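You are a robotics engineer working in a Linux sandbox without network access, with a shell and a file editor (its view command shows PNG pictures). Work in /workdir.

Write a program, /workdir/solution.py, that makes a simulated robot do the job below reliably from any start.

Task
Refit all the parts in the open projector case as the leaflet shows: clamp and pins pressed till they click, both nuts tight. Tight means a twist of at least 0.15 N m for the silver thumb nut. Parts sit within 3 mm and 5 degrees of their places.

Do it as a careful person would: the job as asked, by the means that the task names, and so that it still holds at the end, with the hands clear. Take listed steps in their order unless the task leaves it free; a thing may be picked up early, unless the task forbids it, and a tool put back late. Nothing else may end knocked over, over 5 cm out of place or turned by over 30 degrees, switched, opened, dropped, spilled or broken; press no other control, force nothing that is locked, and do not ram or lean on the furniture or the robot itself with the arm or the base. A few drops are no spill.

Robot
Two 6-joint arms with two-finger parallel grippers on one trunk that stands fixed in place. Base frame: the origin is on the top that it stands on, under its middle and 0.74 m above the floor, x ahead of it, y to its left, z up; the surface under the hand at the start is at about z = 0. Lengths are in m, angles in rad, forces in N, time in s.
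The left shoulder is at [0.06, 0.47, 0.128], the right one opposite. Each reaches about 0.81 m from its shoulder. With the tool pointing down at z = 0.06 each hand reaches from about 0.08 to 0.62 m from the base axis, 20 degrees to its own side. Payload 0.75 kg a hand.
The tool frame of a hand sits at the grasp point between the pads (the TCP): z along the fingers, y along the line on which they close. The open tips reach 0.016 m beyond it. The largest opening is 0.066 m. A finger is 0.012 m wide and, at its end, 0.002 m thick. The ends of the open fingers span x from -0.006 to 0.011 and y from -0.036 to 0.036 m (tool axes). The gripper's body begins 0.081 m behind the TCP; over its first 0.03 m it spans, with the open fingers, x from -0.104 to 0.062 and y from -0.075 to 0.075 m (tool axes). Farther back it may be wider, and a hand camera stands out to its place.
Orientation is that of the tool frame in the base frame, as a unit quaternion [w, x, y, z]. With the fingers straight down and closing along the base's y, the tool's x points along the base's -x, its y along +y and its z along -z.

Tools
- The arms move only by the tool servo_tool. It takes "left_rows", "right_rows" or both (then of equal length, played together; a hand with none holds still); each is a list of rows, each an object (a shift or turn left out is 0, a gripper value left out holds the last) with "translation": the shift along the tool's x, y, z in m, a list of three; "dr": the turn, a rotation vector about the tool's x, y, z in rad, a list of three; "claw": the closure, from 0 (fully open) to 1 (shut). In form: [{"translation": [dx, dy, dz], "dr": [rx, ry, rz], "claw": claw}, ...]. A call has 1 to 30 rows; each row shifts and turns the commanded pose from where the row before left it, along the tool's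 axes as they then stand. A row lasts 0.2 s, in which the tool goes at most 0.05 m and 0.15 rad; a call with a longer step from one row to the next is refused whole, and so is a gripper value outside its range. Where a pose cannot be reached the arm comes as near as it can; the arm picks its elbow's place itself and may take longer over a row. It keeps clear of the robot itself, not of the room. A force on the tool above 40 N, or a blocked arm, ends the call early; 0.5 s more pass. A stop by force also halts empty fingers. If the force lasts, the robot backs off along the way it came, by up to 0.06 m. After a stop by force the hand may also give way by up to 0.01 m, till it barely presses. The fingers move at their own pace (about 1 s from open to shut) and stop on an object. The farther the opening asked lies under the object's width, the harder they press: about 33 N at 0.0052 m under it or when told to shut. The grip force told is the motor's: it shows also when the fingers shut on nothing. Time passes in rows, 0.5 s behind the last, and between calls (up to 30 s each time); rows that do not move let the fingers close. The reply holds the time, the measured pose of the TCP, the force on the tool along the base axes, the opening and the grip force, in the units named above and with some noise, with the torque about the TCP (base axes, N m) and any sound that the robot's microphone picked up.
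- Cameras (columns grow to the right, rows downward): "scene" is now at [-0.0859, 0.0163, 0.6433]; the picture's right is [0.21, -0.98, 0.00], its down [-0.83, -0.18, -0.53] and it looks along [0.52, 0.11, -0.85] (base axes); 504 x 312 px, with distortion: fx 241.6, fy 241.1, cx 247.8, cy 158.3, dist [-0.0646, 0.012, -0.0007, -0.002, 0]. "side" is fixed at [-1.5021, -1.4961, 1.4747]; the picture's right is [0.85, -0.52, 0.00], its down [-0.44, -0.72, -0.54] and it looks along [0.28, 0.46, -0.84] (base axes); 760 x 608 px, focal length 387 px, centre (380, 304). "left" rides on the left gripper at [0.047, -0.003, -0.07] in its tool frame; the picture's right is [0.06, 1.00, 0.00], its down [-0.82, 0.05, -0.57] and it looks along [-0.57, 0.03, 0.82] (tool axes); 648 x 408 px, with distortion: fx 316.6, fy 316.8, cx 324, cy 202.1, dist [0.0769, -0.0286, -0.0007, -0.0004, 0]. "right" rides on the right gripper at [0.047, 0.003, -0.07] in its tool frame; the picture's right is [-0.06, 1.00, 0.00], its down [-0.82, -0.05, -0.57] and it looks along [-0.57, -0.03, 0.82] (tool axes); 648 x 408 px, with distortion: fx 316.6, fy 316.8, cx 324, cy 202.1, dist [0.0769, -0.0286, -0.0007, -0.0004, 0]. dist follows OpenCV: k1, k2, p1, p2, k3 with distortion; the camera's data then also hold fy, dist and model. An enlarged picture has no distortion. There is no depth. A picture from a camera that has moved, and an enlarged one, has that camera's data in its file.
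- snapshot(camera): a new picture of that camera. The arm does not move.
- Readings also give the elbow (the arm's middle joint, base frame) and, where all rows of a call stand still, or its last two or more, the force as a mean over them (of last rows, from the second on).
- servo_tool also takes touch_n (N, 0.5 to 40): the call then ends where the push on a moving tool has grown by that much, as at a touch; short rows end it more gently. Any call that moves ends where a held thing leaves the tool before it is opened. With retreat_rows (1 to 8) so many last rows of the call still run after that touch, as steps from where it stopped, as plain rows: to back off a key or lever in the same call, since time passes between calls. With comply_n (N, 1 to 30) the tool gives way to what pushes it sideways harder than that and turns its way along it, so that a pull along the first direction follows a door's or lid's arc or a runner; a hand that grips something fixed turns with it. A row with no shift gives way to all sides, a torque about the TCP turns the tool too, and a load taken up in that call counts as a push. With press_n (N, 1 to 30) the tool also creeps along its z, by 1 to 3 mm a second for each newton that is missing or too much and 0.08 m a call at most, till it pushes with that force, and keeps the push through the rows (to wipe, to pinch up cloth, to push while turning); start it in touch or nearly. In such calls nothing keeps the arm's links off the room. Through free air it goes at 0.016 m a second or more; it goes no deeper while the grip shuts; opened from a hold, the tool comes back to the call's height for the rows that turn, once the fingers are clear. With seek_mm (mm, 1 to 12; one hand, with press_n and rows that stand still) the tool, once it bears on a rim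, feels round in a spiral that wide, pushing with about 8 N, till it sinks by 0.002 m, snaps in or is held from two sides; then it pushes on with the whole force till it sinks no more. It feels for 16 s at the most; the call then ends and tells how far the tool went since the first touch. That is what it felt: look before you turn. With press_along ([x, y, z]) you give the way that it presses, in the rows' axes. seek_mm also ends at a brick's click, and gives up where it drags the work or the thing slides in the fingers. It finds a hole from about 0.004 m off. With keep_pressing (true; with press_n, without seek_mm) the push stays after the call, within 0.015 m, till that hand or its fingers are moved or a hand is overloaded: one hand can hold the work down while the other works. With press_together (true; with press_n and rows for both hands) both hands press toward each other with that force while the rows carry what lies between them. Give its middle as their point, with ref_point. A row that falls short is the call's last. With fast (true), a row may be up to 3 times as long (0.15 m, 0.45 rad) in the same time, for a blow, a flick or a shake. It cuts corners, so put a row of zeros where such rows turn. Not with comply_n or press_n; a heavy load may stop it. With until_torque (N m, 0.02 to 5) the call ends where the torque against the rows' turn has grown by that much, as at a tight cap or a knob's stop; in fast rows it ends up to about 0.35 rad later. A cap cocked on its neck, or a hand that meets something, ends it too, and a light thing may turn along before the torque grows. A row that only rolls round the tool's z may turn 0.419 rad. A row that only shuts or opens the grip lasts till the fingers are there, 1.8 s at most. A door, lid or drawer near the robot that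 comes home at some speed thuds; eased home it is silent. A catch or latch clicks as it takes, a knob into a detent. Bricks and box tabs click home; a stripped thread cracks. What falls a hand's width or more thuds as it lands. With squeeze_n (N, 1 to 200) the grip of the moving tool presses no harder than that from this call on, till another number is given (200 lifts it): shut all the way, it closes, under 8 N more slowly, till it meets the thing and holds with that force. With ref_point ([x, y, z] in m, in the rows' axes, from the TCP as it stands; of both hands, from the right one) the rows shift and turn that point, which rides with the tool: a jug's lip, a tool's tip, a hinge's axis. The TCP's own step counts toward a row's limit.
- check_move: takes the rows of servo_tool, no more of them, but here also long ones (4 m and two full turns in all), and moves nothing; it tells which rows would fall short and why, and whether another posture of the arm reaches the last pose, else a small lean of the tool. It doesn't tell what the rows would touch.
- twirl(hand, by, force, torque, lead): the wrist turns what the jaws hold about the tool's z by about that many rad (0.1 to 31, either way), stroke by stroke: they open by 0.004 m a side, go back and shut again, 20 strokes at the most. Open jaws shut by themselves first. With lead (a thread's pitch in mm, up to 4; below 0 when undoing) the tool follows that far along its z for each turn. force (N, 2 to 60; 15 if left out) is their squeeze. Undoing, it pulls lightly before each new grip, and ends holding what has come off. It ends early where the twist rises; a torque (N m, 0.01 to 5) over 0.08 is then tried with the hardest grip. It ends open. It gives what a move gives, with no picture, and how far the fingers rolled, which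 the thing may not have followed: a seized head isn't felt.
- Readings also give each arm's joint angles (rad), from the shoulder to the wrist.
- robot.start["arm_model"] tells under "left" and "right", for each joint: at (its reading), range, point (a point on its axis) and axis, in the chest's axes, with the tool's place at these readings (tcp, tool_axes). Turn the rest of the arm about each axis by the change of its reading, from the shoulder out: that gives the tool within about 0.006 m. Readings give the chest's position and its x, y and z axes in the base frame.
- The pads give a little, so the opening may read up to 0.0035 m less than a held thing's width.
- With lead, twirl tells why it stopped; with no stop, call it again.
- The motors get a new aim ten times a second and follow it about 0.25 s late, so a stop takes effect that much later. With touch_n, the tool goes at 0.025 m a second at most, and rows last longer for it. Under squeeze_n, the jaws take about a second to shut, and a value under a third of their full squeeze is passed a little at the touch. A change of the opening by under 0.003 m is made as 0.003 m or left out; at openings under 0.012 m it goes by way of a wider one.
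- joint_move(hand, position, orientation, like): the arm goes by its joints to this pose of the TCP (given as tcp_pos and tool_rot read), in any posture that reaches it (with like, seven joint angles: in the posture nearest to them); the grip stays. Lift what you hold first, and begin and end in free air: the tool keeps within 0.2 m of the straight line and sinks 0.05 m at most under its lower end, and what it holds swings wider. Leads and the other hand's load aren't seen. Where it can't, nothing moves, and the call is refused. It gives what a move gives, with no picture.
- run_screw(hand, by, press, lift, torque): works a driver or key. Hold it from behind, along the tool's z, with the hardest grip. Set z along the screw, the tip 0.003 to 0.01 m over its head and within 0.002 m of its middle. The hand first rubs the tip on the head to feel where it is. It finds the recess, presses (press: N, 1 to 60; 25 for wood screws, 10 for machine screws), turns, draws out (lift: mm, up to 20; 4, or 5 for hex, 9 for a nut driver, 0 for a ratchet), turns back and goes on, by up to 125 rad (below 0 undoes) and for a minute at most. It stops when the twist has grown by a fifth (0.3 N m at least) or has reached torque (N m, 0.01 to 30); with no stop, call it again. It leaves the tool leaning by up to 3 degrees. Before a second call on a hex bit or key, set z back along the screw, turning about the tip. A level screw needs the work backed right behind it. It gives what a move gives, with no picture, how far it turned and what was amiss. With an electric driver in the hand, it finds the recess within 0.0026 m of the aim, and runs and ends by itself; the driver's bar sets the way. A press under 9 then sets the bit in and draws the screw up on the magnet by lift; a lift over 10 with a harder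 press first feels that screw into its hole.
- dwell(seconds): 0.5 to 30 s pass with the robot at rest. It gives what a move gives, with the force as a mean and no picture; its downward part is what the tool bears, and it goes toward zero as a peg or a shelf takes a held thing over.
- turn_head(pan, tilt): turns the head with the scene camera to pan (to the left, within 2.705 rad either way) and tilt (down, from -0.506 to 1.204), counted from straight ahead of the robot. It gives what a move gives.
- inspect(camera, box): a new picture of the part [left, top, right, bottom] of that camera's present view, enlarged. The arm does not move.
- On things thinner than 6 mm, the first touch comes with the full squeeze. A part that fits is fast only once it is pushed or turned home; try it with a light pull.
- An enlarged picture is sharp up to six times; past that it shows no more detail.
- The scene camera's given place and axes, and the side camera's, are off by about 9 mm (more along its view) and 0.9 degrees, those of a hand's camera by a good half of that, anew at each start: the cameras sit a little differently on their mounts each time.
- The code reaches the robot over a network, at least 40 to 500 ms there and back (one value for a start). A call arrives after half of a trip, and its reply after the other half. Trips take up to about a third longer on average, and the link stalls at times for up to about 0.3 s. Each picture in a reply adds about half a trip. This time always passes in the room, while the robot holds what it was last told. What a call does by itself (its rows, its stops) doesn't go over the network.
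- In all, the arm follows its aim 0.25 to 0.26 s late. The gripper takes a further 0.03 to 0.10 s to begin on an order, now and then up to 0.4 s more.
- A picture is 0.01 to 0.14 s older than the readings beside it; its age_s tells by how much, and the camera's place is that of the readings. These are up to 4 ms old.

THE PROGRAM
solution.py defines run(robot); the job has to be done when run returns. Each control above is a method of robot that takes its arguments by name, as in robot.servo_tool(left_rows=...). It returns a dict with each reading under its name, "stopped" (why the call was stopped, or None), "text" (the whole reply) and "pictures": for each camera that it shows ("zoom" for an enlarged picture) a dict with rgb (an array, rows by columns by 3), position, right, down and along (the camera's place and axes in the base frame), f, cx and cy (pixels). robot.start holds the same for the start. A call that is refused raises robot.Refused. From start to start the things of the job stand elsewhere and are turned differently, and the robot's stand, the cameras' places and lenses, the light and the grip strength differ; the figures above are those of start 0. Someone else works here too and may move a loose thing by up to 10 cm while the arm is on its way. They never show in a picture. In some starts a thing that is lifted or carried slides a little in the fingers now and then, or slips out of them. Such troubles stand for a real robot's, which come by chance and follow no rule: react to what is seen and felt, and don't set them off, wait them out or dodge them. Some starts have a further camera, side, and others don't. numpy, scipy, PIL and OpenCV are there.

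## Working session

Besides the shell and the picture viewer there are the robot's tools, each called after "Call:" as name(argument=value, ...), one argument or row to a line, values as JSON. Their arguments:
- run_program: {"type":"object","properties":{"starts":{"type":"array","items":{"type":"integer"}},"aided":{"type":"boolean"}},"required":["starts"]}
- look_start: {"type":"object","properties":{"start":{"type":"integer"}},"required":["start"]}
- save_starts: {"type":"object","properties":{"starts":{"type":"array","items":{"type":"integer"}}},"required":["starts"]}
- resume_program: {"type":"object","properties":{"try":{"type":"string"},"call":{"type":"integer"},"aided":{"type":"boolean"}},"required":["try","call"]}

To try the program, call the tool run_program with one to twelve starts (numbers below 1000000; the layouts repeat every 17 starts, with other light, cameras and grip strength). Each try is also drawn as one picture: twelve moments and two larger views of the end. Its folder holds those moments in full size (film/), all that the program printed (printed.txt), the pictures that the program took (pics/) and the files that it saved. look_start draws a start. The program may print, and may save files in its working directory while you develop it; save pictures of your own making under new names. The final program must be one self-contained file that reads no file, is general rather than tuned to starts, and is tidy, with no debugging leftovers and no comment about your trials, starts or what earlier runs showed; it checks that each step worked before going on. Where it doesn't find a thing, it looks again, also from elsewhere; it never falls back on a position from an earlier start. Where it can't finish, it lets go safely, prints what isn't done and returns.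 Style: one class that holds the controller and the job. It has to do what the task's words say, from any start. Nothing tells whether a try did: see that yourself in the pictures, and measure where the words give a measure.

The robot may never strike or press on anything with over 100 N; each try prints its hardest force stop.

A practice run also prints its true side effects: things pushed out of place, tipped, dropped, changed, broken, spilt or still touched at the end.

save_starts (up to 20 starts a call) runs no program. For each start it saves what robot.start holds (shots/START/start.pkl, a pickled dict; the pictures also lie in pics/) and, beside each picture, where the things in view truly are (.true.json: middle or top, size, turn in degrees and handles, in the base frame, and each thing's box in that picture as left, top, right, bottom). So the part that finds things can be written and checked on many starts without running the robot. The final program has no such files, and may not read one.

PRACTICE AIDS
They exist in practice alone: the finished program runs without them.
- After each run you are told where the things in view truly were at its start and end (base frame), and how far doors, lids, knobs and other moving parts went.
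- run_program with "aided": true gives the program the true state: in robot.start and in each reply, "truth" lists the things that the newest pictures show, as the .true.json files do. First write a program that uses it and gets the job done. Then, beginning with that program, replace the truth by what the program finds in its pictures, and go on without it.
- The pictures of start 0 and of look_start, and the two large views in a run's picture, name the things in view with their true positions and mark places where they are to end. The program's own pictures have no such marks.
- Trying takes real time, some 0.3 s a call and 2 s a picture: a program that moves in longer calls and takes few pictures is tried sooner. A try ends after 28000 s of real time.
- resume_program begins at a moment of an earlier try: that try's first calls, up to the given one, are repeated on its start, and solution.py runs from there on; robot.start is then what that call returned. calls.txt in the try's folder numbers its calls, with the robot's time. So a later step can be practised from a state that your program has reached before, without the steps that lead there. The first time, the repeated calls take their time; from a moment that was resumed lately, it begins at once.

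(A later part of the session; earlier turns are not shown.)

```bash
cd /workdir/dev; cat job2.py
```

```text
    # ------------------------------------------------------------ keeping clear

    def obstacles(self, without=(), arm=None):
        """Points on all things that lie or stand about, and on an arm if one is given. They are set a little
        low, so that the fingertips may come close to what a part lies on."""
        things = [self.case, self.leaflet, self.rack, self.mat, *self.fixtures]
        clouds = [apply(thing.T, thing.cloud) for thing in things if thing.T is not None] + [self.strange]
        held = [each.part for each in self.arms]
        clouds += [apply(part.T, part.kind.cloud) for part in self.parts
                   if part.T is not None and part not in without and (part not in held or arm and part is arm.part)]
        if arm:
            clouds += [apply(T, limb.cloud) for limb, T in self.limbs(arm, arm.q)[:3]]
            clouds.append(apply(tool_at(arm, arm.q), self.hand_cloud(arm.gap)))
        points = np.concatenate(clouds) - (0, 0, 2)
        return points[points[:, 2] > 0].astype(np.float32)

    def hand_cloud(self, gap):
        finger = self.finger.cloud + (0, gap / 2, 0)
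        return np.r_[finger, finger * (1, -1, 1), self.palm.cloud]

    def hand_room(self, T, gap, points, most):
        """How far a hand at T stays from points; its body is given more room than its fingers."""
        local = apply(inverse(T), within(points, apply(T, self.palm.box), most + 6))
        most = distance(self.palm.solid, local, most + 6) - 6
        local[:, 1] = np.abs(local[:, 1]) - gap / 2
        return distance(self.finger.solid, local, most) if most > 0 else most

    def open_room(self, corners):
        """How far points stay from the table and the walls."""
        return min([corners[:, 2].min() + 2] + [offset - 5 - (corners @ normal).max() for normal, offset in self.walls])

    def room(self, arm, q, gap, points, most, load=False):
        """How far an arm with these joint readings, and its load if asked for, stays from everything."""
        limbs = self.limbs(arm, q)
        T, finger = limbs[3][1], self.finger.model.corners + (0, gap / 2, 0)
        most = min(most, self.open_room(apply(T, np.r_[finger, finger * (1, -1, 1), self.palm.model.corners])))
        if most > 0:
            most = self.hand_room(T, gap, points, most)
        if most > 0:
            most = self.hand_room(T, gap, np.concatenate([apply(F, limb.cloud) for limb, F in limbs[:2]]), most)
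        bodies = [(limb.model, limb.solid, F) for limb, F in limbs[1:3]]
        if load and arm.part:
            bodies.append((arm.part.kind.model, arm.part.kind.solid, T @ arm.hold))
        for model, solid, F in bodies:
            if most > 0:
                corners = apply(F, model.corners)
                near = within(points, corners, most)
                if model is arm.limbs[1].model:
                    near = near[near[:, 2] > 85]
                most = distance(solid, apply(inverse(F), near), min(most, self.open_room(corners)))
        return most

    def reach(self, arm, T, near=None, margin=0.1):
        """Joint readings for a tool pose that the arm can take with ease, or None."""
        q = readings_for(arm, T, near)
        if q is None or (q < arm.limits[:, 0] + margin).any() or (q > arm.limits[:, 1] - margin).any():
            return None
        return q if q[2] > 0.3 + 2 * margin and q[4] > 0.15 + 2 * margin else None

    def way(self, arm, goal):
        """Joint readings along a free way to the goal."""
        points = self.obstacles(arm=self.other(arm))

        def room(q):
            return self.room(arm, q, arm.gap, points, 18, load=True)

        def free(a, b):
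            length = np.linalg.norm((b - a) * (480, 480, 380, 200, 240, 130))
            ends, count = (0.7 * room(a) - 1, 0.7 * room(b) - 1), int(length / 22) + 2
            shares = sorted(np.arange(1, count) / count, key=lambda s: abs(s - 0.5))
            return all(room(a + (b - a) * s) >= min(16, ends[0] + 0.08 * s * length, ends[1] + 0.08 * (1 - s) * length)
                       for s in shares)

        def higher(q, lift):
            T = tool_at(arm, q)
            inward = unit((arm.shoulder - T[:3, 3]) * (1, 1, 0))
            options = [self.reach(arm, shift(*(Z + pull * inward) * lift) @ T, q, 0.03) for pull in (0, 0.5, 1.2)]
            return next((option for option in options if option is not None and room(option) > 5), q)

        if free(arm.q, goal):
            return [goal]
        for attempt in range(60):
            lift = (30, 60, 100, 160)[attempt % 4]
            stops = [higher(arm.q, lift), higher(goal, lift)]
            if attempt > 3:
                middle = (stops[0] + stops[1]) / 2 + self.random.normal(0, (0.3, 0.2, 0.2, 0.2, 0.2, 0.8))
                middle = self.reach(arm, tool_at(arm, middle))
                if middle is None or room(middle) < 16:
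                    continue
                stops.insert(1, middle)
            if all(free(a, b) for a, b in zip([arm.q] + stops, stops + [goal])):
                return stops + [goal]
        raise Trouble(f'the {arm.hand} arm finds no free way')

    # ------------------------------------------------------------ moving

    def run_through(self, arm, path, free=True, **options):
        """Plays one row for each of the joint readings in a path. The command leads each joint by its friction
        and its sag; both are learnt from the moves that end in free air."""
        commands, start, turning, before = [arm.command], arm.q, arm.q, arm.sense
        for q in path:
            moving = np.abs(q - turning) > np.where((q - turning) * arm.sense > 0, 0, 0.0014)
            arm.sense, turning = np.where(moving, np.sign(q - turning), arm.sense), np.where(moving, q, turning)
            aim = np.clip(turning - arm.sag + arm.friction * arm.sense, *arm.limits.T)
            commands.append(links(arm, aim)[5])
        rows = []
        for a, b in zip(commands, commands[1:]):
            step = step_of(inverse(a) @ b)
            count = int(max(np.linalg.norm(step[:3]) / 49, np.linalg.norm(step[3:]) / 0.147)) + 1
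            part_turn = rotation_of(step[3:] / count)
            rows += [{'translation': (np.linalg.matrix_power(part_turn.T, k) @ step[:3] / count / 1000).tolist(),
                      'dr': (step[3:] / count).tolist()} for k in range(count)]
        arm.command = commands[-1]
        for first in range(0, len(rows), 30):
            reply = self.servo(arm, rows[first:first + 30], **options)
        if free:
            small, reversed_ = np.abs(turning - start).max() < 0.15, before * arm.sense < 0
            if small:
                arm.reversals = np.minimum(arm.reversals + reversed_, 12)
                overshoot = (arm.q - turning) * arm.sense * reversed_
                arm.friction = np.clip(arm.friction - overshoot / (arm.reversals + 4), 0.3 * FRICTION, 2.2 * FRICTION)
            arm.sag = arm.sag + (arm.q - aim + arm.friction * arm.sense - arm.sag) * (0.7 if small else 1)
        return reply

    def relax(self, arm):
        """Takes the lead off an arm's command, so that the joints do not creep on while it stands."""
        arm.sense = np.zeros(6)
        self.run_through(arm, [arm.q], free=False)

    def servo(self, arm, rows, **options):
        reply = self.call('servo_tool', **{f'{arm.hand}_rows': rows}, **options)
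        if reply['stopped']:
            self.lose_track(arm)
            if not ('until_torque' in options and ('torque' in reply['stopped'] or 'twist' in reply['stopped'])):
                raise Trouble(f'the {arm.hand} arm was stopped: {reply["stopped"]}')
        return reply

    def roll(self, arm, by, pace, **options):
        """Turns the last joint alone."""
        count = int(abs(by) / pace) + 1
        arm.command = arm.command @ turn('z', np.degrees(by))
        return self.servo(arm, [{'dr': [0.0, 0.0, float(by / count)]}] * count, **options)

    def bear_down(self, arm, T, force, point):
        """Presses straight down with a point of the tool, which stays over its place at T. Each joint's command
        leads by what its share of the load needs, so that no force goes sideways."""
        q = self.reach(arm, shift(0, 0, -self.miss(arm, T, point)[2]) @ T, arm.q, 0)
        if q is None:
            raise Trouble(f'the {arm.hand} arm cannot press here')
        push = -force * T[2, :3]
        torques = jacobian(arm, q).T @ np.r_[push, np.cross(point, push)] / 1000
        return self.run_through(arm, [q + torques / STIFFNESS], free=False)

    def lose_track(self, arm):
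        """After a call that has set the arm's command by itself."""
        arm.command, arm.sag, arm.sense, arm.adrift = links(arm, arm.q)[5], np.zeros(6), np.zeros(6), True

    def regain_track(self, arm):
        T = links(arm, arm.q - SAG)[5]
        try:
            self.call('joint_move', hand=arm.hand, position=(T[:3, 3] / 1000).tolist(),
                      orientation=np.roll(Rotation.from_matrix(T[:3, :3]).as_quat(), 1).tolist())
            arm.command, arm.sag, arm.sense, arm.adrift = T, SAG.copy(), np.zeros(6), False
        except self.robot.Refused:
            pass

    def travel(self, arm, goal):
        """Takes an arm through free air to joint readings."""
        if arm.adrift:
            self.regain_track(arm)
        stops = [arm.q] + self.way(arm, goal)
        dense = np.concatenate([np.linspace(a, b, 24, endpoint=False) for a, b in zip(stops, stops[1:])] + [[goal]])
        poses = [links(arm, q)[5] for q in dense]
        lengths = [max(np.linalg.norm(a[:3, 3] - b[:3, 3]), 5.4 * angle(a, b)) + 1e-6 for a, b in zip(poses, poses[1:])]
        along = np.r_[0, np.cumsum(lengths)]
        self.run_through(arm, np.array([np.interp(paced(along[-1], 42), along, joint) for joint in dense.T]).T)

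    def slide(self, arm, T, pace=7.0, free=True, early=0.6, **options):
        """Takes the tool to T in a straight line; what it has to do sideways is done in the early share of it."""
        start = tool_at(arm, arm.q)
        way, twist = T[:3, 3] - start[:3, 3], vector_of(start[:3, :3].T @ T[:3, :3])
        length, q, path = max(np.linalg.norm(way), 200 * np.linalg.norm(twist), 0.1), arm.q, []
        main = max((Z, T[:3, 2]), key=lambda axis: abs(way @ axis))
        for share in paced(length, pace) / length:
            soon = min(1.0, share / early)
            place = start[:3, 3] + way * soon + main * (way @ main) * (share - soon)
            q = self.reach(arm, pose(start[:3, :3] @ rotation_of(twist * soon), place), q, 0.0)
            if q is None:
                raise Trouble(f'the {arm.hand} arm cannot go on in a line')
            path.append(q)
        return self.run_through(arm, path, free, **options)

    def miss(self, arm, T, point=TIP):
        """How far a point of the tool is from where it would be with the tool at T."""
        return apply(T, point) - apply(tool_at(arm, arm.q), point)

    def settle(self, arm, T, tolerance, point=TIP, pace=7.0):
        """Takes the tool to T through free air, till a point of it is that near sideways."""
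        self.slide(arm, T, pace)
        for _ in range(4):
            miss = self.miss(arm, T, point)
            if np.hypot(*miss[:2]) < tolerance and abs(miss[2]) < 4:
                return
            self.slide(arm, shift(0, 0, -miss[2] if abs(miss[2]) < 4 else 0) @ T, pace)

    def open_to(self, arm, gap):
        if abs(gap - arm.gap) > 1.5:
            self.servo(arm, [{'claw': float(np.clip(1 - gap / OPEN, 0, 1))}])

    def parking(self, arm):
        return self.reach(arm, shift(300, np.sign(arm.shoulder[1]) * 435, 300) @ DOWN)

    def park(self, arm):
        if np.abs(arm.q - self.parking(arm)).max() > 0.15:
            self.travel(arm, self.parking(arm))

    # ------------------------------------------------------------ getting to know the arms

    def calibrate_arm(self, arm):
        """Learns where a hand's camera sits, from its fingers, and the arm's errors, from views of the case."""
        self.park(self.other(arm))
        points, views = self.obstacles(arm=self.other(arm)), []
        for _ in range(2500):
            q = self.viewpoint(arm, apply(self.case.T, (*self.random.uniform(-90, 90, 2), 0)), (170, 480), 50)
            if q is not None and len(views) < 60 and self.in_sight(arm, q, apply(self.case.T, self.case.cloud[::40])) > 0.55 \
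                    and self.room(arm, q, OPEN, points, 55) >= 55:
                views.append(q)
        mounted = False
        while views and not (mounted and len(arm.sightings) >= 11):
            weight = np.linalg.inv(spread(0.6, 0.15))
            gains = [np.linalg.slogdet(np.eye(6) + weight @ H @ arm.covariance @ H.T)[1] - 0.25 * np.abs(q - arm.q).sum()
                     for q in views for H in [camera_slopes(arm, q)[1]]]
            self.travel(arm, views.pop(int(np.argmax(gains))))
            mounted = mounted or self.sight_fingers(arm)
            self.sight_case(self.hand_view(arm))
        if not mounted or len(arm.sightings) < 6:
            raise Trouble(f'the {arm.hand} camera does not make out the case')
        arm.foot.T = nudge(arm.errors[12:18]) @ shift(*arm.shoulder[:2], 0)

    def viewpoint(self, arm, target, distances, slant):
        """Joint readings from which the hand's camera looks at a point, chosen at random; None if out of reach."""
        lean = self.random.uniform(-slant, slant, 2) * (0.7, 1)
        R = turn('z', self.random.uniform(0, 360)) @ DOWN @ turn('y', lean[1] + 12) @ turn('x', lean[0])
        camera = R @ mount_of(arm)
        eye = target - self.random.uniform(*distances) * camera[:3, :3] @ unit((0, -0.2, 1))
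        return self.reach(arm, shift(*(eye - camera[:3, 3])) @ R)

    def in_sight(self, arm, q, points):
        """The share of points that lie in the view of the hand's camera."""
        p = apply(inverse(tool_at(arm, q) @ mount_of(arm)), points)
        return np.mean((np.abs(p[:, 0]) < 0.95 * p[:, 2]) & (np.abs(p[:, 1] + 0.1 * p[:, 2]) < 0.5 * p[:, 2]))

    def sight_fingers(self, arm):
        """Learns where a hand's camera sits from two views of its fingers. Tells whether they were made out."""
        views, models = [], []
        for gap in (36, 60):
            self.open_to(arm, gap)
            views.append(self.snap(arm.hand, arm.mount))
            models.append(build(mirrored(moved(finger_shape(-30)[:3], shift(0, arm.gap / 2, 0)), 'y'), 0.4))
        self.open_to(arm, OPEN)
        steps = np.array(list(itertools.product(*[np.arange(-14, 14.1, 1.4)] * 2, range(-27, 28, 3))))
        starts = [arm.mount @ shift(*-step) @ inverse(arm.mount) for step in search_eye(views, models, steps)[:8]]
        fits = max(([fit([view], model, T, spread(10, 0.7), (10, 6, 4, 3), expected=np.eye(4), rough=0.1)
                     for view, model in zip(views, models)] for T in starts), key=lambda pair: sum(f.score for f in pair))
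        if min(found.score for found in fits) < 0.42:
            return False
        for found in fits:
            A = adjoint(inverse(arm.mount) @ found.T)
            arm.sightings.append((None, inverse(found.T) @ arm.mount,
                                  A @ found.covariance @ A.T + spread((0.2, 0.2, 0.7), 0.3)))
        calibrate(arm)
        return True

    def sight_case(self, view):
        """Fits the case in a hand's view and learns from it. Gives the case's pose as that arm has it, or None."""
        arm, model, T = view.arm, self.case.model, self.case.T
        under, H = self.drawing(view, [self.case]), camera_slopes(arm, arm.q)[1]
        A = adjoint(inverse(T) @ view.T)
        covariance = A @ (H @ arm.covariance @ H.T + spread(0.8, 0.3)) @ A.T
        line = outline(view, model, T, under, gap=20)
        if len(line.uv) < 20:
            return None
        J = slopes(view, T, line.points, line.across)
        doubt, tries = np.sqrt(np.mean(((J @ covariance) * J).sum(1))), [T]
        if doubt > 5:
            rests = [shift(0, 0, z) @ T @ turn('z', a) for z in (-16, 0, 16) for a in range(-8, 9, 2)]
            middle = pixels(view, apply(T, [model.middle]))
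            tries += [guess for _, guess in search(view, model, rests, middle, min(3 * doubt, 90))[:3]]
        found = max((fit([view], model, guess, covariance, (16, 10, 6, 4) if doubt > 5 else (10, 5, 4), [under], T, 5)
                     for guess in tries), key=lambda f: f.score)
        if found.score < 0.42:
            return None
        A, seen = adjoint(inverse(view.T) @ found.T), inverse(found.T) @ view.T
        arm.sightings.append((arm.q, T @ seen, A @ found.covariance @ A.T + spread(0.35, 0.12)))
        calibrate(arm)
        view.T = tool_at(arm, arm.q) @ mount_of(arm)
        return view.T @ inverse(seen)
```

```bash
cd /workdir/dev; cat job3.py
```

```text
    # ------------------------------------------------------------ planning

    def grasps(self, kind):
        """The ways to hold a kind of part, each with the tool's pose in the part's frame."""
        if kind.grasps is None:
            kind.grasps, turns = [], np.array(kind.symmetries)
            for (middle, axis, width, past, cost), k, side in itertools.product(kind.grips, range(16), (1, -1)):
                along = rotation_of(axis * k * np.pi / 8) @ (Y if axis is Z else -Z)
                R = np.c_[np.cross(side * axis, along), side * axis, along]
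                T = pose(R, middle + past * along - R @ (TIP * (0, 1, 1) if kind.fixing == 'thread' else TIP))
                if any(np.abs(turns @ T - other.T).max((1, 2)).min() < 0.1 for other in kind.grasps):
                    continue
                if all(self.hand_room(T @ shift(0, 0, -back), width + 2.5, kind.cloud, 1) > 0.3 for back in (0, 9, 20)):
                    kind.grasps.append(Thing(T=T, middle=np.array(middle, float), axis=axis, width=width, cost=cost))
        return kind.grasps

    def stance(self, arm, grasp, poses, points, taking, lift=HOVER):
        """The best way for an arm to take a part from, or leave it in, one of several poses; None if there is none."""
        options = []
        for P in poses:
            T = P @ grasp.T
            q = self.reach(arm, T) if T[2, 2] < -0.62 and abs(T[2, 1]) < 0.5 else None
            if q is not None:
                cost = 7 * (1 + T[2, 2]) + 5 * T[2, 1] ** 2 + 4 * max(0, 0.9 - q[2]) + 0.04 * q[5] ** 2
                options.append((cost, P, T, q))
        best = None
        for cost, P, T, q in sorted(options, key=lambda option: option[0]):
            if best and cost + 1 > best.cost:
                break
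            backs = [T @ shift(0, 0, -back) for back in (14, 32, HOVER)] if taking else []
            ups = [shift(0, 0, up) @ T for up in (10, 24, 42, lift)]
            joints = [self.reach(arm, each, q, 0.06) for each in backs + ups]
            if any(each is None for each in joints):
                continue
            for slack in (15, 8) if taking else (7,):
                gap, room = float(np.clip(grasp.width + slack, 13, OPEN)), 12
                for each in [q] + joints:
                    room = self.room(arm, each, gap, points, room) if room > 1.5 else room
                total = cost + grasp.cost + 12 / max(room, 0.1) + 1.5 * (taking and slack < 15)
                if not taking:
                    total += 2 * (1 - min(1, 3 * self.in_sight(arm, joints[1], apply(self.case.T, self.case.cloud[::40]))))
                if room > 1.5 and (best is None or total < best.cost):
                    best = Record(cost=total, arm=arm, grasp=grasp, P=P, T=T, gap=gap, lift=lift)
        return best

    def seat(self, arm, grasp, part, points):
        """The best stance for putting a part in its place."""
        if part.kind.fixing == 'thread' and abs(grasp.T[2, 2]) < 0.985:
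            return None
        place = self.case.T @ part.place
        cloud = apply(place, part.kind.cloud)
        lift = max(within(points, np.r_[cloud, cloud + 70 * Z], 12)[:, 2].max() + 12 - cloud[:, 2].min(), 42)
        return self.stance(arm, grasp, [place @ S for S in part.kind.symmetries], points, False, lift)

    def free_spots(self, part, points):
        """A few places to put a part down: where both arms get at it, and near to where it is."""
        grid = np.array(list(itertools.product(range(100, 600, 15), range(-330, 560, 15), [0])), float)
        room = cKDTree(thinned(points[points[:, 2] < 90], 4)[:, :2]).query(grid[:, :2])[0]
        room -= np.linalg.norm(np.ptp(apply(part.kind.rests[0], part.kind.model.corners), axis=0)[:2]) / 2
        cramp = 250 / np.clip(room, 0.1, 45) + 1e4 * ((room < 3) | ~self.on_table(grid, 90))
        far = np.max([np.linalg.norm(grid[:, :2] - arm.shoulder[:2], axis=1) for arm in self.arms], axis=0)
        spots = []
        for cost in [np.maximum(far, 520) / 3] * 4 + [np.linalg.norm(grid - part.T[:3, 3], axis=1) / 6]:
            taken = sum(1e4 * (np.linalg.norm(grid - spot, axis=1) < 45) for spot in spots)
            if (cramp + taken).min() < 1e4:
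                spots.append(grid[(cost + cramp + taken).argmin()])
        return spots

    def laying(self, arm, grasp, kind, spot, points):
        """The best stance for putting a part down at a spot."""
        rest = shift(*-apply(kind.rests[0], kind.model.middle) * (1, 1, 0)) @ kind.rests[0]
        S = min(kind.symmetries, key=lambda S: (rest @ S @ grasp.T)[2, 2])
        return self.stance(arm, grasp, [shift(*spot) @ turn('z', a) @ rest @ S for a in range(0, 360, 30)], points, False)

    def shedding(self, arm, points):
        """A stance for putting the held part down just as it hangs; None if there is none."""
        grasp, part = Thing(T=inverse(arm.hold), width=arm.width, cost=0), arm.part
        lowest = apply(DOWN, np.r_[apply(arm.hold, part.kind.model.corners), [TIP]])[:, 2].min()
        poses = [shift(*spot - lowest * Z) @ turn('z', a) @ DOWN @ arm.hold
                 for spot in self.free_spots(part, points) for a in range(0, 360, 45)]
        step = self.stance(arm, grasp, poses, points, False)
        if step:
            step.action = self.put_down
        return step

    def meeting(self, giver, grasp, other, kind, points):
        """The best way for the other arm to take a part over, with the grasp `other`; None if there is none."""
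        taker, gaps = self.other(giver), [float(np.clip(g.width + 11, 13, OPEN)) for g in (grasp, other)]
        options = sorted(kind.symmetries, key=lambda S: abs(grasp.T[:3, 2] @ S[:3, :3] @ other.T[:3, 2] + 0.2))
        for S in options[:12]:
            tools, room = (grasp.T, S @ other.T), 7
            if tools[0][:3, 2] @ tools[1][:3, 2] > 0.1:
                continue
            for k, back in itertools.product((1, 0), (0, 12, 30)):
                still = apply(tools[1 - k], self.hand_cloud((other, grasp)[k].width))
                room = self.hand_room(tools[k] @ shift(0, 0, -back), gaps[k], still, room) if room > 2 else room
            if room <= 2:
                continue
            left, right = (T[:3, 2] for T in tools[::1 if giver is self.arms[0] else -1])
            across = unit(right - left)
            up = -unit(left + right) if left @ right > -0.99 else tools[0][:3, 0]
            facing = pose(np.array([np.cross(across, up), across, up])) @ shift(*-(tools[0] + tools[1])[:3, 3] / 2)
            for cost, place in self.meeting_places():
                P = place @ facing
                joints = [self.reach(arm, P @ T @ shift(0, 0, -back), margin=0.13)
                          for arm, T in zip((giver, taker), tools) for back in (0, HOVER)]
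                if all(q is not None for q in joints) and all(self.room(arm, q, OPEN, points, 22) >= 22 for arm, q in
                                                              zip((giver, giver, taker, taker), joints)):
                    return Record(cost=cost + other.cost + 14 / room, arm=taker, grasp=other, P=P @ S, gap=gaps[1],
                                  T=P @ tools[1], giving=P @ tools[0], release=gaps[0])
        return None

    def meeting_places(self):
        """Where two hands may meet, the best first: low, and not over the case."""
        places = []
        for x, y, z, pitch in itertools.product((200, 280, 360), (0, -70, 70), (95, 150), (0, 30, -30, 60, -60)):
            outside = (np.abs(apply(inverse(self.case.T), (x, y, 0)))[:2] - (160, 118)).max()
            cost = z / 80 + abs(y) / 150 + abs(pitch) / 40 + max(0, 45 - outside) / 25
            places.append((cost, shift(x, y, z) @ turn('y', pitch)))
        return sorted(places, key=lambda place: place[0])

    def plan(self, part):
        """The first of the cheapest steps that bring a part to its place; None if there are none."""
        kind, points = part.kind, self.obstacles([part])
        holder = next((arm for arm in self.arms if arm.part is part), None)
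        states = list(itertools.product(self.arms, self.grasps(kind)))
        if holder:
            now = (holder, Thing(T=inverse(holder.hold), width=holder.width, cost=0))
            step = self.seat(*now, part, points)
            if step:
                step.action = self.fit_in
                return step
        seats = {state: self.seat(*state, part, points) for state in states}
        if not any(seats.values()):
            return None
        least = min(seat.cost for seat in seats.values() if seat)
        spots, queue, order, closed = self.free_spots(part, points), [], itertools.count(), set()

        def offer(cost, state, first, action=None, check=None):
            rest = seats[state].cost if seats.get(state) else least + 3 + 9 * (len(state) == 2)
            heapq.heappush(queue, (cost + rest + 2 * bool(check), next(order), cost, state, first, action, check))

        lying_at = {('start',): part.T}
        offer(0, now if holder else ('start',), None)
        while queue:
            _, _, cost, state, first, action, check = heapq.heappop(queue)
            if state in closed:
                continue
            if check:
                step = check()
                if step:
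                    step.action = action
                    lying_at.setdefault(state, step.P)
                    offer(cost + step.cost, state, first or step)
                continue
            closed.add(state)
            if seats.get(state):
                return first
            if len(state) == 1:
                poses = [lying_at[state] @ S for S in kind.symmetries]
                for each in states:
                    offer(cost, each, first, self.pick_up, partial(self.stance, *each, poses, points, True))
                continue
            for k, spot in enumerate(spots):
                offer(cost + 5 + k, (k,), first, self.put_down, partial(self.laying, *state, kind, spot, points))
            for grasp in self.grasps(kind):
                offer(cost + 12, (self.other(state[0]), grasp), first, self.hand_over,
                      partial(self.meeting, *state, grasp, kind, points))
        return holder and self.shedding(holder, points)
```

```bash
cd /workdir/dev; cat job4.py
```

```text
    # ------------------------------------------------------------ handling a part

    def look_at(self, arm, part, mm, degrees):
        """Measures a part that this arm does not hold with its camera. Tells whether it was there."""
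        kind, T = part.kind, part.T
        view = self.hand_view(arm, apply(T, kind.model.corners))
        under = self.drawing(view, [part])
        covariance = upright_spread(T, mm, degrees, kind.model.middle)
        found = judge(view, kind.model, T, covariance, under, (24, 14, 8, 5, 4))
        if found.quality < 0.55:
            middle = apply(T, kind.model.middle)
            rests = [shift(*middle) @ turn('z', a) @ shift(*-middle) @ T for a in (0, -6, 6, -12, 12)]
            tries = search(view, kind.model, rests, pixels(view, [middle]), 70, 1.0)
            found = max([found] + best_fits(view, kind.model, tries, under, 2, mm, degrees), key=lambda f: f.quality)
        part.quality = found.quality
        if found.quality < 0.33:
            return False
        lies = self.other(arm).part is not part and not part.done
        part.T = (self.rested(view, kind, found, under) if lies else found).T
        return True

    def look_at_load(self, arm, case=None):
        """Measures how a part sits in the hand, with the hand's camera and the scene camera. It is taken to have
        kept nearly still unless the pictures clearly say otherwise. Tells how well it was seen."""
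        part, tool = arm.part, tool_at(arm, arm.q)
        model, T = part.kind.model, tool @ arm.hold
        views = [self.hand_view(arm, apply(T, model.corners)), self.scene_view(apply(T, model.corners))]
        views[1].doubt = 1.5
        if case is not None:
            views[1].T, views[1].doubt = case @ inverse(self.case.T) @ views[1].T, 0.6
        unders = [self.drawing(view, [part]) for view in views]

        def refined(start, mm, degrees, reaches):
            A = adjoint(inverse(start) @ tool @ shift(*TIP))
            return fit(views, model, start, A @ spread(mm, degrees) @ A.T, reaches, unders, rough=0.25)

        firm = refined(T, (0.6, 0.4, 0.6), (1, 1, 0.7), (12, 6, 4))
        loose = refined(T, (4, 0.5, 4), (2, 10, 1.5), (24, 14, 8, 5, 4))
        if max(firm.score, loose.score) < 0.55:
            slips = [shift(0, 0, -drop) @ tool @ shift(*TIP) @ turn('y', a) @ shift(*-TIP) @ arm.hold
                     for drop in (0, 4) for a in range(-48, 49, 12)]
            loose = max([loose] + [refined(slip, (4, 0.5, 4), (2, 10, 1.5), (24, 12, 6, 4)) for slip in slips],
                        key=lambda f: f.score * min(1, f.count / max(firm.count, 1)) ** 0.5)
        found = loose if loose.score > firm.score + 0.015 else firm
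        arm.hold, part.T = inverse(tool) @ found.T, found.T
        return found.score

    def close_in(self, part, step):
        """Brings the open hand around a part, looking on the way, and shuts it."""
        arm, grasp = step.arm, step.grasp
        part.T = step.P
        for back in (HOVER, 22):
            before = part.T
            if not self.look_at(arm, part, 3, 5):
                if self.other(arm).part is not part:
                    self.phantoms.append((part.kind, apply(part.T, part.kind.model.middle)))
                    self.forget(part)
                raise Trouble(f'the {part.name} is not where it was')
            if np.linalg.norm(apply(part.T, grasp.middle) - apply(before, grasp.middle)) > 12:
                raise Trouble(f'the {part.name} has moved')
            self.settle(arm, part.T @ grasp.T @ shift(0, 0, -22 if back == HOVER else -8), 1.2, pace=12)
        self.slide(arm, part.T @ grasp.T, 4, free=False)
        self.servo(arm, [{'claw': 1.0}])
        self.servo(arm, [{}, {}])
        if not grasp.width - 4.5 < arm.gap < grasp.width + 3 or arm.gap < 0.6:
            self.open_to(arm, step.gap)
            self.slide(arm, part.T @ grasp.T @ shift(0, 0, -HOVER), 12)
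            raise Trouble(f'the fingers did not get the {part.name}')
        hold = inverse(tool_at(arm, arm.q)) @ part.T
        middle, axis = apply(hold, grasp.middle), hold[:3, :3] @ grasp.axis
        square = pose(rotation_of(np.cross(axis, Y) * np.sign(axis[1])))
        arm.part, arm.width, arm.grip = part, grasp.width, arm.gap
        arm.hold = shift(*middle * (1, 0, 1)) @ square @ shift(*-middle) @ hold

    def forget(self, part):
        part.T, part.done = None, False

    def pick_up(self, part, step):
        arm = step.arm
        self.park(self.other(arm))
        self.open_to(arm, step.gap)
        self.travel(arm, self.reach(arm, step.T @ shift(0, 0, -HOVER), margin=0))
        self.close_in(part, step)
        self.slide(arm, shift(0, 0, HOVER) @ tool_at(arm, arm.q), 12)
        self.check_grip(arm)
        self.look_at_load(arm)

    def holds(self, arm):
        return arm.gap > max(arm.grip - 2.5, 0.6 * arm.grip)

    def check_grip(self, arm):
        if not self.holds(arm):
            raise Trouble(f'the {arm.part.name} has slipped out')

    def let_go(self, arm, gap, away, **options):
        """Opens the hand and draws it back to the pose `away`."""
        arm.part = None
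        self.open_to(arm, gap)
        self.slide(arm, away, 10, early=1, **options)

    def put_down(self, part, step):
        arm = step.arm
        self.park(self.other(arm))
        self.travel(arm, self.reach(arm, shift(0, 0, step.lift) @ step.T, margin=0))
        self.check_grip(arm)
        self.look_at_load(arm)
        T = step.P @ inverse(arm.hold)
        self.settle(arm, shift(0, 0, 7) @ T, 1.5, pace=12)
        self.slide(arm, shift(0, 0, -1.5) @ T, 3, free=False)
        self.let_go(arm, step.gap + 6, shift(0, 0, step.lift) @ T)
        part.T = step.P
        if not self.look_at(arm, part, 2, 4):
            self.forget(part)

    def hand_over(self, part, step):
        taker, giver = step.arm, self.other(step.arm)
        self.park(taker)
        self.travel(giver, self.reach(giver, step.giving, margin=0))
        self.check_grip(giver)
        before = giver.hold
        self.look_at_load(giver)
        giver.hold = giver.hold @ inverse(step.giving @ before) @ step.P
        step.P = part.T = tool_at(giver, giver.q) @ giver.hold
        hover = self.reach(taker, step.P @ step.grasp.T @ shift(0, 0, -HOVER), margin=0)
        if hover is None or angle(step.P @ step.grasp.T, step.T) > 12:
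            raise Trouble(f'the {part.name} has turned in the fingers')
        self.open_to(taker, step.gap)
        self.travel(taker, hover)
        self.close_in(part, step)
        self.let_go(giver, step.release, tool_at(giver, giver.q) @ shift(0, 0, -HOVER))
        self.park(giver)
        self.check_grip(taker)
        self.look_at_load(taker)

    # ------------------------------------------------------------ fitting a part in

    def take_aim(self, arm, step):
        """Measures the case and the held part. Gives the tool's pose with the part in its place."""
        self.check_grip(arm)
        case = self.sight_case(self.hand_view(arm))
        self.look_at_load(arm, case)
        place = step.P if case is None else case @ inverse(self.case.T) @ step.P
        return place @ inverse(arm.hold)

    def fit_in(self, part, step):
        arm, kind = step.arm, part.kind
        self.park(self.other(arm))
        self.travel(arm, self.reach(arm, shift(0, 0, step.lift) @ step.T, margin=0))
        T = self.take_aim(arm, step)
        if angle(T, step.T) > 6 or np.linalg.norm(T[:3, 3] - step.T[:3, 3]) > 8:
            return
        foot = apply(arm.hold, kind.model.middle * (1, 1, 0) + kind.model.corners.min(0) * Z)
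        self.settle(arm, shift(0, 0, kind.entry + 9) @ T, 1.0, foot, 10)
        for attempt in range(4):
            T, self.heard = self.take_aim(arm, step), ''
            self.settle(arm, shift(0, 0, kind.entry + 3) @ T, 0.7, foot, 3)
            if self.lower(arm, T, kind, foot) and (kind.fixing != 'click' or self.press_home(arm, T, foot)):
                break
            self.slide(arm, shift(0, 0, kind.entry + 9) @ T, 5)
        else:
            self.slide(arm, shift(0, 0, step.lift) @ T, 10)
            raise Trouble(f'the {part.name} does not go in')
        arm.part, part.T, part.done = None, step.P, True
        fast = kind.fixing != 'thread' or self.screw_down(arm, part, step.gap)
        self.let_go(arm, step.gap, shift(0, 0, step.lift) @ tool_at(arm, arm.q), squeeze_n=200)
        if not fast:
            part.done = False
            raise Trouble(f'the {part.name} does not get tight')
        self.check_place(arm, part)

    def lower(self, arm, T, kind, foot):
        """Feels the held part into its guides with a light push, and shifts it about where it sticks too early.
        Tells whether it went in."""
        lowest, stuck, centre, drift, aside = np.inf, 0, np.zeros(3), np.zeros(3), np.zeros(3)
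        for _ in range(70):
            place = -self.miss(arm, T, foot)
            if place[2] < lowest - 0.7:
                centre = place * (1, 1, 0) if stuck > 2 else centre
                lowest, stuck = place[2], 0
            else:
                stuck += 1
            inside = place[2] < (kind.entry - 2.5 if kind.fixing else 2.5)
            if self.clicked() or place[2] < -1.5 or (inside and stuck > 1) or stuck > 22:
                return inside or self.clicked()
            drift = np.clip(drift + 0.4 * (place - centre - aside) * (1, 1, 0), -1.5, 1.5)
            aside = 0.62 * np.sqrt(max(stuck - 1, 0)) * np.array([np.cos(0.9 * stuck), np.sin(0.9 * stuck), 0])
            self.slide(arm, shift(*centre + aside - drift + (place[2] - 3.2) * Z) @ T, 3, free=False, early=1)
        return False

    def press_home(self, arm, T, foot):
        """Presses ever harder on the held part. Tells whether it has clicked."""
        for force in range(6, 34, 4):
            if self.clicked() or self.bear_down(arm, T, force, foot)[f'{arm.hand}_ft_force'][2] > 34:
                break
        self.bear_down(arm, T, 0, foot)
        return self.clicked()

    def clicked(self):
        return 'snap' in self.heard or 'click' in self.heard

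    def screw_down(self, arm, part, gap):
        """Runs a nut that sits on its stud down the thread, stroke by stroke. Tells whether it got tight."""
        limit, was_tight = 0.1, False
        for stroke in range(20):
            self.open_to(arm, gap + 2)
            self.roll(arm, arm.q[5] - 2.7, 0.41)
            case = self.sight_case(self.hand_view(arm))
            place = (self.case.T if case is None else case) @ part.place
            upright = levelled(tool_at(arm, arm.q) @ DOWN, 0) @ DOWN
            self.settle(arm, pose(upright[:3, :3], place[:3, 3] + (TIP[2] + 10) * Z), 0.8, TIP * Z)
            self.relax(arm)
            self.servo(arm, [{'claw': 1.0}], squeeze_n=15)
            if not 20 < arm.gap < 28:
                return False
            if stroke == 0:
                self.bear_down(arm, tool_at(arm, arm.q), 0.5, TIP * Z)
            stopped = self.roll(arm, arm.q[5] + 2.7, 0.2, until_torque=limit)['stopped']
            tight = bool(stopped) and self.tighten(arm)
            if tight and (stroke >= 6 or was_tight):
                return True
            was_tight, limit = tight, limit + 0.04 * bool(stopped and not tight)
        return False

    def tighten(self, arm):
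        """Turns on slowly with the hardest grip. Tells whether the twist has risen well over what is needed."""
        self.servo(arm, [{'claw': 1.0}], squeeze_n=200)
        twists = [0.0]
        while len(twists) < 30 and np.mean(twists[-2:]) < 0.29 and arm.q[5] > -3:
            twists.append(self.roll(arm, 0.022, 0.03)[f'{arm.hand}_moment'] @ -tool_at(arm, arm.q)[:3, 2])
        return np.mean(twists[-3:]) > 0.2

    def check_place(self, arm, part):
        """Makes sure, with the hand's camera and the scene camera, that a part sits in its place."""
        case = self.sight_case(self.hand_view(arm))
        case, model = self.case.T if case is None else case, part.kind.model
        corners = apply(part.T, model.corners)
        views = [self.hand_view(arm, corners), self.scene_view(corners)]
        views[0].T, views[0].doubt, views[1].doubt = self.case.T @ inverse(case) @ views[0].T, 0.5, 0.6
        unders = [self.drawing(view, [part]) for view in views]

        def refined(start, mm, degrees, reaches):
            return fit(views, model, start, upright_spread(start, mm, degrees, model.middle), reaches, unders, rough=0.25)

        firm = refined(part.T, (0.5, 0.5, 0.3), 1, (8, 5, 4))
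        loose = max((refined(shift(0, 0, up) @ part.T, 3, 6, (24, 14, 8, 5, 4)) for up in (0, 5, part.kind.entry)),
                    key=lambda f: f.score)
        found = loose if loose.score > firm.score + 0.04 else firm
        off = np.linalg.norm(apply(found.T, model.middle) - apply(part.T, model.middle))
        tilt = np.degrees(np.arccos(min(1, found.T[:3, 2] @ part.T[:3, 2]))) if part.kind.round else angle(found.T, part.T)
        if found.score < 0.35:
            self.forget(part)
        elif off > 5.5 or tilt > 9 if part.kind.fixing else off > 2.5 or tilt > 4.5:
            part.T, part.done = found.T, False
        return found.score, off, tilt

    # ------------------------------------------------------------ looking again

    def track_case(self, view):
        """Follows the case, and the parts in it, if it has been moved."""
        fitted = [part for part in self.parts if part.done]
        found = judge(view, self.case.model, self.case.T, spread((3, 3, 0.1), (0.02, 0.02, 1)),
                      self.drawing(view, [self.case]), (10, 5, 3))
        if found.score < 0.45:
            under = self.drawing(view, [self.case, *fitted])
            near = np.linalg.norm(ground_of(view) - self.case.T[:3, 3], axis=-1) < 300
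            found = max([found] + find_board(view, self.case.model, FLOOR, near, under), key=lambda f: f.score)
        move = levelled(found.T, FLOOR) @ inverse(self.case.T)
        corners = apply(self.case.T, self.case.model.corners)
        if found.score > 0.4 and np.abs(apply(move, corners) - corners).max() > 1.0:
            for thing in (self.case, *fitted):
                thing.T = move @ thing.T

    def look_round(self, wanted):
        """Checks all that the scene camera sees, and searches ever harder till the wanted parts are found."""
        for arm in self.arms:
            self.park(arm)
        view = self.whole_view()
        self.track_case(view)
        for part in self.parts:
            if part.T is not None and not part.done:
                found = judge(view, part.kind.model, part.T, spread(2, 3), self.drawing(view, [part]), (6, 4, 3))
                if found.share > 0.6 and found.quality < 0.25:
                    self.forget(part)
        views = [view]

        def missing():
            for part, twin in itertools.combinations(self.parts, 2):
                if part.kind is twin.kind and part.T is None and not twin.done:
                    part.T, twin.T = twin.T, None
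            return any(part.T is None for part in wanted)

        for effort in (0, 1, 2):
            if effort < 2 or missing():
                self.find_parts(view, self.parts, effort)
        for arm in self.arms:
            for q in self.lookouts(arm, view) if missing() else ():
                self.travel(arm, q)
                views.append(self.hand_view(arm))
                for effort in (0, 1, 2):
                    self.find_parts(views[-1], self.parts, effort)
                if not missing():
                    break
            self.park(arm)
        if missing():
            self.phantoms.clear()
            self.find_parts(view, wanted, 3)
        self.mark_strange(view)

    def lookouts(self, arm, overview):
        """Joint readings from which a hand's camera sees its side of the table, first what the scene camera misses."""
        grid = np.array(list(itertools.product(range(40, 760, 30), range(-440, 720, 30), [5])), float)
        grid = grid[self.on_table(grid, 20) & (grid[:, 1] * np.sign(arm.shoulder[1]) > -60)]
        drawn, uv = self.drawing(overview), pixels(overview, grid)
        u, v = np.clip(uv, 0, overview.size - 1).astype(int).T
        worth = 1 + 8.0 * ((drawn.face[v, u] > 0) | (np.abs(uv - np.c_[u, v]).max(1) > 1))
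        points, options = self.obstacles(arm=self.other(arm)), []
        for _ in range(3000):
            q = self.viewpoint(arm, grid[self.random.integers(len(grid))], (240, 340), 40)
            if q is not None and len(options) < 80 and self.room(arm, q, arm.gap, points, 50) >= 50:
                p = apply(inverse(tool_at(arm, q) @ mount_of(arm)), grid)
                options.append((q, (np.abs(p[:, 0]) < 0.8 * p[:, 2]) & (np.abs(p[:, 1] + 0.3 * p[:, 2]) < 0.26 * p[:, 2])
                                & (np.linalg.norm(p, axis=1) < 430)))
        for _ in range(min(10, len(options))):
            q, seen = max(options, key=lambda option: worth[option[1]].sum())
            worth[seen] *= 0.15
            yield q

    # ------------------------------------------------------------ the job

    def get_ready(self):
        for arm in self.arms[::-1]:
            if tool_at(arm, arm.q)[2, 3] < 190:
                self.slide(arm, shift(0, 0, 200 - tool_at(arm, arm.q)[2, 3]) @ tool_at(arm, arm.q), 30)
            self.park(arm)
        if self.case.T is None:
            self.survey()
        for arm in self.arms[::-1]:
            self.calibrate_arm(arm)
        if any(part.T is None for part in self.parts):
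            self.look_round(self.parts)
        return True

    def regroup(self):
        """After a trouble: notes a lost part, and takes the hands out of tight places."""
        for arm in self.arms:
            if arm.part and not self.holds(arm):
                part, arm.part = arm.part, None
                if self.other(arm).part is not part:
                    self.forget(part)
            T, points = tool_at(arm, arm.q), self.obstacles(arm=self.other(arm))
            if self.room(arm, arm.q, arm.gap, points, 10, load=True) < 10:
                ways = [shift(0, 0, 45) @ T] + ([] if arm.part else [T @ shift(0, 0, -45)])
                ways = [(self.room(arm, q, arm.gap, points, 30, load=True), k) for k, way in enumerate(ways)
                        for q in [self.reach(arm, way, arm.q, 0)] if q is not None]
                if ways:
                    self.slide(arm, T @ shift(0, 0, -45) if max(ways)[1] else shift(0, 0, 45) @ T, 8, early=1)

    def advance(self, part):
        """Takes the next step with a part."""
        if part.T is None:
            self.look_round([part])
        if part.T is None:
            raise Trouble(f'the {part.name} is not to be found')
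        self.track_case(self.scene_view(apply(self.case.T, self.case.model.corners)))
        step = self.plan(part)
        if step is None:
            raise Trouble(f'there is no way to bring the {part.name} to its place')
        step.action(part, step)
        return part.done

    def withdraw(self):
        """Puts down what the hands still hold, and takes them out of the way."""
        for arm in self.arms:
            step = arm.part and self.shedding(arm, self.obstacles([arm.part]))
            if step:
                self.put_down(arm.part, step)
        for arm in self.arms:
            self.park(arm)
        return True

    def persist(self, action, patience):
        """Repeats an action till it tells that it is done. Tells whether it came to that."""
        troubled = False
        for _ in range(3 * patience):
            try:
                if troubled:
                    self.regroup()
                troubled = False
                if action():
                    return True
            except (Trouble, self.robot.Refused) as trouble:
                self.complain(trouble)
                troubled, patience = True, patience - 1
                if not patience:
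                    break
        return False

    def complain(self, trouble):
        print(f'Trouble: {trouble}.')

    def work(self):
        if self.persist(self.get_ready, 3):
            for part in self.parts:
                if not self.persist(partial(self.advance, part), 8):
                    break
        self.persist(self.withdraw, 3)
        undone = [part.name for part in self.parts if not part.done]
        print('Not fitted: ' + ', '.join(undone) + '.' if undone else 'All parts are fitted.')


def run(robot):
    Refitter(robot).work()
```

```bash
cd /workdir/dev; cat parts.py
```

```text
from scenery import *


# ---------------------------------------------------------------- solids, for keeping things apart

def solid_of(shape):
    """The convex hulls of a shape's pieces, as (low corner, high corner, planes)."""
    hulls = [ConvexHull(corners) for corners, _, _ in shape]
    return [(hull.min_bound, hull.max_bound, np.unique(hull.equations.round(5), axis=0)) for hull in hulls]


def distance(solid, points, most):
    """How far points, given in a solid's frame, stay out of it; `most` at the most."""
    for low, high, planes in solid:
        near = points[((points > low - most) & (points < high + most)).all(1)]
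        if len(near):
            most = min(most, (near @ planes[:, :3].T + planes[:, 3]).max(1).min())
    return most


def thinned(points, spacing):
    return points[np.unique(np.floor(points / spacing) @ (1e8, 1e4, 1), return_index=True)[1]]


def cloud_of(model, spacing):
    """Points all over a model's surface."""
    points = [model.corners, model.points[model.sharp]]
    for face, normal in zip(model.faces, model.normals):
        corners = model.corners[face]
        if normal.any():
            along = unit(corners[1] - corners[0])
            axes = np.array([along, np.cross(normal, along)])
            flat = ((corners - corners[0]) @ axes.T).astype(np.float32)
            grid = itertools.product(*(np.arange(a + spacing / 2, b, spacing) for a, b in zip(flat.min(0), flat.max(0))))
            points += [[corners[0] + p @ axes] for p in grid if cv2.pointPolygonTest(flat, p, False) > 0]
    points = np.concatenate(points)
    return np.r_[thinned(points, spacing / 2), thinned(model.corners, spacing / 4)]


# ---------------------------------------------------------------- what there is to know of each part

X, Y, Z = np.eye(3)
SIDES = (-Z, X, -X, Y, -Y, Z)


class Thing(Record):
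    """A record that is equal only to itself."""
    __eq__, __ne__, __hash__ = object.__eq__, object.__ne__, object.__hash__


def lying(model, down):
    """The pose in which a model rests on the table with about this direction down."""
    planes = ConvexHull(model.corners).equations
    plane = planes[(planes[:, :3] @ unit(down)).argmax()]
    axis = np.cross(plane[:3], -Z)
    axis = unit(axis) if np.linalg.norm(axis) > 1e-6 else X
    return pose(rotation_of(axis * np.arccos(np.clip(-plane[2], -1, 1))), (0, 0, -plane[3]))


def symmetries_of(middle, **folds):
    """The turns about its middle that leave a part looking the same."""
    turns = [[turn(axis, 360 * k / fold) for k in range(fold)] for axis, fold in folds.items()]
    return [shift(*middle) @ np.linalg.multi_dot([np.eye(4), np.eye(4), *each]) @ shift(*-middle)
            for each in itertools.product(*turns)]


def kind_of(shape, cue, downs, grips, entry, **folds):
    """A kind of part. `cue` is its most telling colour; `downs` are the directions that may point down as it lies,
    the usual one first; `entry` is how deep it goes into its guides. A grip is (middle, closing direction, width,
    how far the fingertips pass the middle, drawback)."""
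    model = build(shape, 0.7)
    return Thing(model=model, cue=model.palette[cue], rests=[lying(model, down) for down in downs], grips=grips,
                  entry=entry, symmetries=symmetries_of(model.middle, **folds), cloud=cloud_of(model, 3.0),
                  solid=solid_of(shape), grain=min(2.5, model.radius / 12),
                  round=folds.get('z', 1) > 4, grasps=None, fixing=None)


def flat_grips(width, length, height, depth=5):
    """Grips for a plate: by its faces along the top, and across its edges for when it has fallen over."""
    grips = [((0, y, height - 6), X, width, depth, abs(y) / 30) for y in (0, -16, 16)]
    past = width / 2 - 1
    return grips + [((0, y, height / 2), Z, height, past, 1) for y in (-14, 14)] + [((0, 0, 16), Y, length, past, 2)]


def catalogue():
    """The parts in the leaflet's order, each (name, kind, place in the case)."""
    def plate(*colours):
        return kind_of(plate_shape(*colours), 0, (-Z, X, Y), flat_grips(6, 58, 52), 22, z=2, x=2)

    funnel = kind_of(funnel_shape(), 1, (-Z, X, (-1, 0, -0.1), (0, 1, 0.2), (0, -1, 0.2), (-0.2, 0, 1)),
                     [((0, 0, 32), X, 44, 5, 0), ((18, 0, 34), Y, 51, 5, 2), ((0, 0, 4), Y, 52, 2, 3)], 10)
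    lamp = kind_of(lamp_shape(), 0, SIDES, [((0, 0, 34), Y, 52, 5, 0), ((0, 0, 16), Y, 52, 5, 1),
                                            ((0, 0, 44), X, 29, 2, 1), ((0, 0, 25), Z, 50, 5, 2)], 12)
    barrel = kind_of(barrel_shape(), 0, (-Z, X, -X, Z, Y, -Y), [((0, y, 29), axis, 46, 7, abs(y + 42) / 20 + cost)
                     for y in (-42, -25, -62) for axis, cost in ((X, 0), (Z, 1))], 18)
    mirror = kind_of(mirror_shape(), 0, (-Z, X, -X, Y), flat_grips(6, 72, 52)[:-1], 22, x=2)
    clamp = kind_of(clamp_shape(), 0, (Y, -Z, Z, X), [((x, 0, 57), Y, 16, 3, abs(x) / 15) for x in (0, -16, 16)]
                    + [((27.5, 0, z), X, 5, 4, 0) for z in (14, 32)] + [((27.5, 0, 16), Y, 16, 4, 1)]
                    + [((x, 0, 56.6), Z, 9, 4, 0.5) for x in (0, 14)], 12, z=2)
    fan = kind_of(fan_shape(), 0, (-Z, X), [((0, 0, 34), Y, 50, 5, 0), ((0, 16, 43), X, 15, 4, 0.5),
                                            ((0, 0, 14), Y, 50, 5, 1)], 18, z=2, x=4)
    sieve = kind_of(filter_shape(), 0, (-Z, X, Y), flat_grips(8, 52, 50), 20, z=2, x=2)
    power = kind_of(power_shape(), 0, ((-1, 0, -0.2), (1, 0, -0.3), -Z, (-1, -0.5, 0.3), (1, 0.5, 0.2)),
                    [((0, y, 46), X, 4, 5, abs(y) / 30) for y in (0, -17, 17)]
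                    + [((0, y, 26), Z, 52, 3, 0.5) for y in (0, -17, 17)]
                    + [((0, 0, z), Y, 58, 3, 1) for z in (12, 24)] + [((0, 0, 9), X, 8, 4, 1)], 16)
    speaker = kind_of(speaker_shape(), 0, (-Z, Z, X), [((0, 0, 15.5), X, 36, 4, 0), ((0, 0, 6), X, 36, 3, 1),
                                                       ((0, 0, 12), Z, 23, 5, 2)], 9, z=24)
    board = kind_of(board_shape(), 0, (-Z, (0, 0.8, 0.7), (0.4, 0, 1), Z),
                    [((0, 0, 11), Y, 24, 4, 0), ((0, 0, 11), X, 24, 4, 0.3), ((30, 0, 1), Y, 52, 3, 3),
                     ((39, 14, 1), Z, 2, 4, 3)], 7, z=2)
    pin = kind_of(pin_shape(), 0, (X, Z), [((0, 0, 8), X, 13.4, 4, 0), ((0, 0, -8.5), X, 4.6, 4.5, 0.5)], 10, z=24)
    cover = kind_of(cover_shape(), 0, (-Z, (0, 0.3, 1)), [((x, 0, 11), Y, 10, 5, abs(x) / 15) for x in (0, -18, 18)]
                    + [((x, 48, 1.2), Z, 2.5, 5, 3) for x in (-25, 25)], 15, z=2)
    nut = kind_of(nut_shape(), 0, (-Z, Z, X), [((0, 0, 11), X, 24.4, 3.5, 0), ((0, 0, 8), Z, 16, 5, 2)], 13, z=24)
    clamp.fixing, pin.fixing, nut.fixing = 'click', 'click', 'thread'
    parts = [('funnel', funnel, -87, 55, 0, 0), ('lamp block', lamp, -133, 55, 0, 0),
             ('blue lens', plate((44, 72, 130)), -45, 55, 0, 0), ('red glass', plate((160, 40, 29)), -21, 55, 0, 0),
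             ('green panel', plate((48, 110, 52), (38, 36, 30)), 3, 55, 0, 0),
             ('yellow lens', plate((185, 138, 22)), 27, 55, 0, 0), ('lens barrel', barrel, 100, -22, 0, 0),
             ('mirror', mirror, 100, 55, 0, 45), ('clamp', clamp, 100, -75, 0, 0), ('fan', fan, -112, -18, 0, 0),
             ('filter', sieve, -145, -18, 0, 0), ('power board', power, -5, -94, 0, 90),
             ('first speaker', speaker, -131, -85, 0, 0), ('second speaker', speaker, -78, -85, 0, 0),
             ('main board', board, -5, -46, 19.8, 0), ('first pin', pin, -41, -46, 21.6, 0),
             ('second pin', pin, 31, -46, 21.6, 0), ('cover', cover, -9, 55, 53, 0),
             ('first nut', nut, -9, 8, 55.5, 0), ('second nut', nut, -9, 102, 55.5, 0)]
    return [Thing(name=name, kind=kind, place=shift(x, y, z) @ turn('z', yaw), T=None, done=False, quality=0)
            for name, kind, x, y, z, yaw in parts]
```

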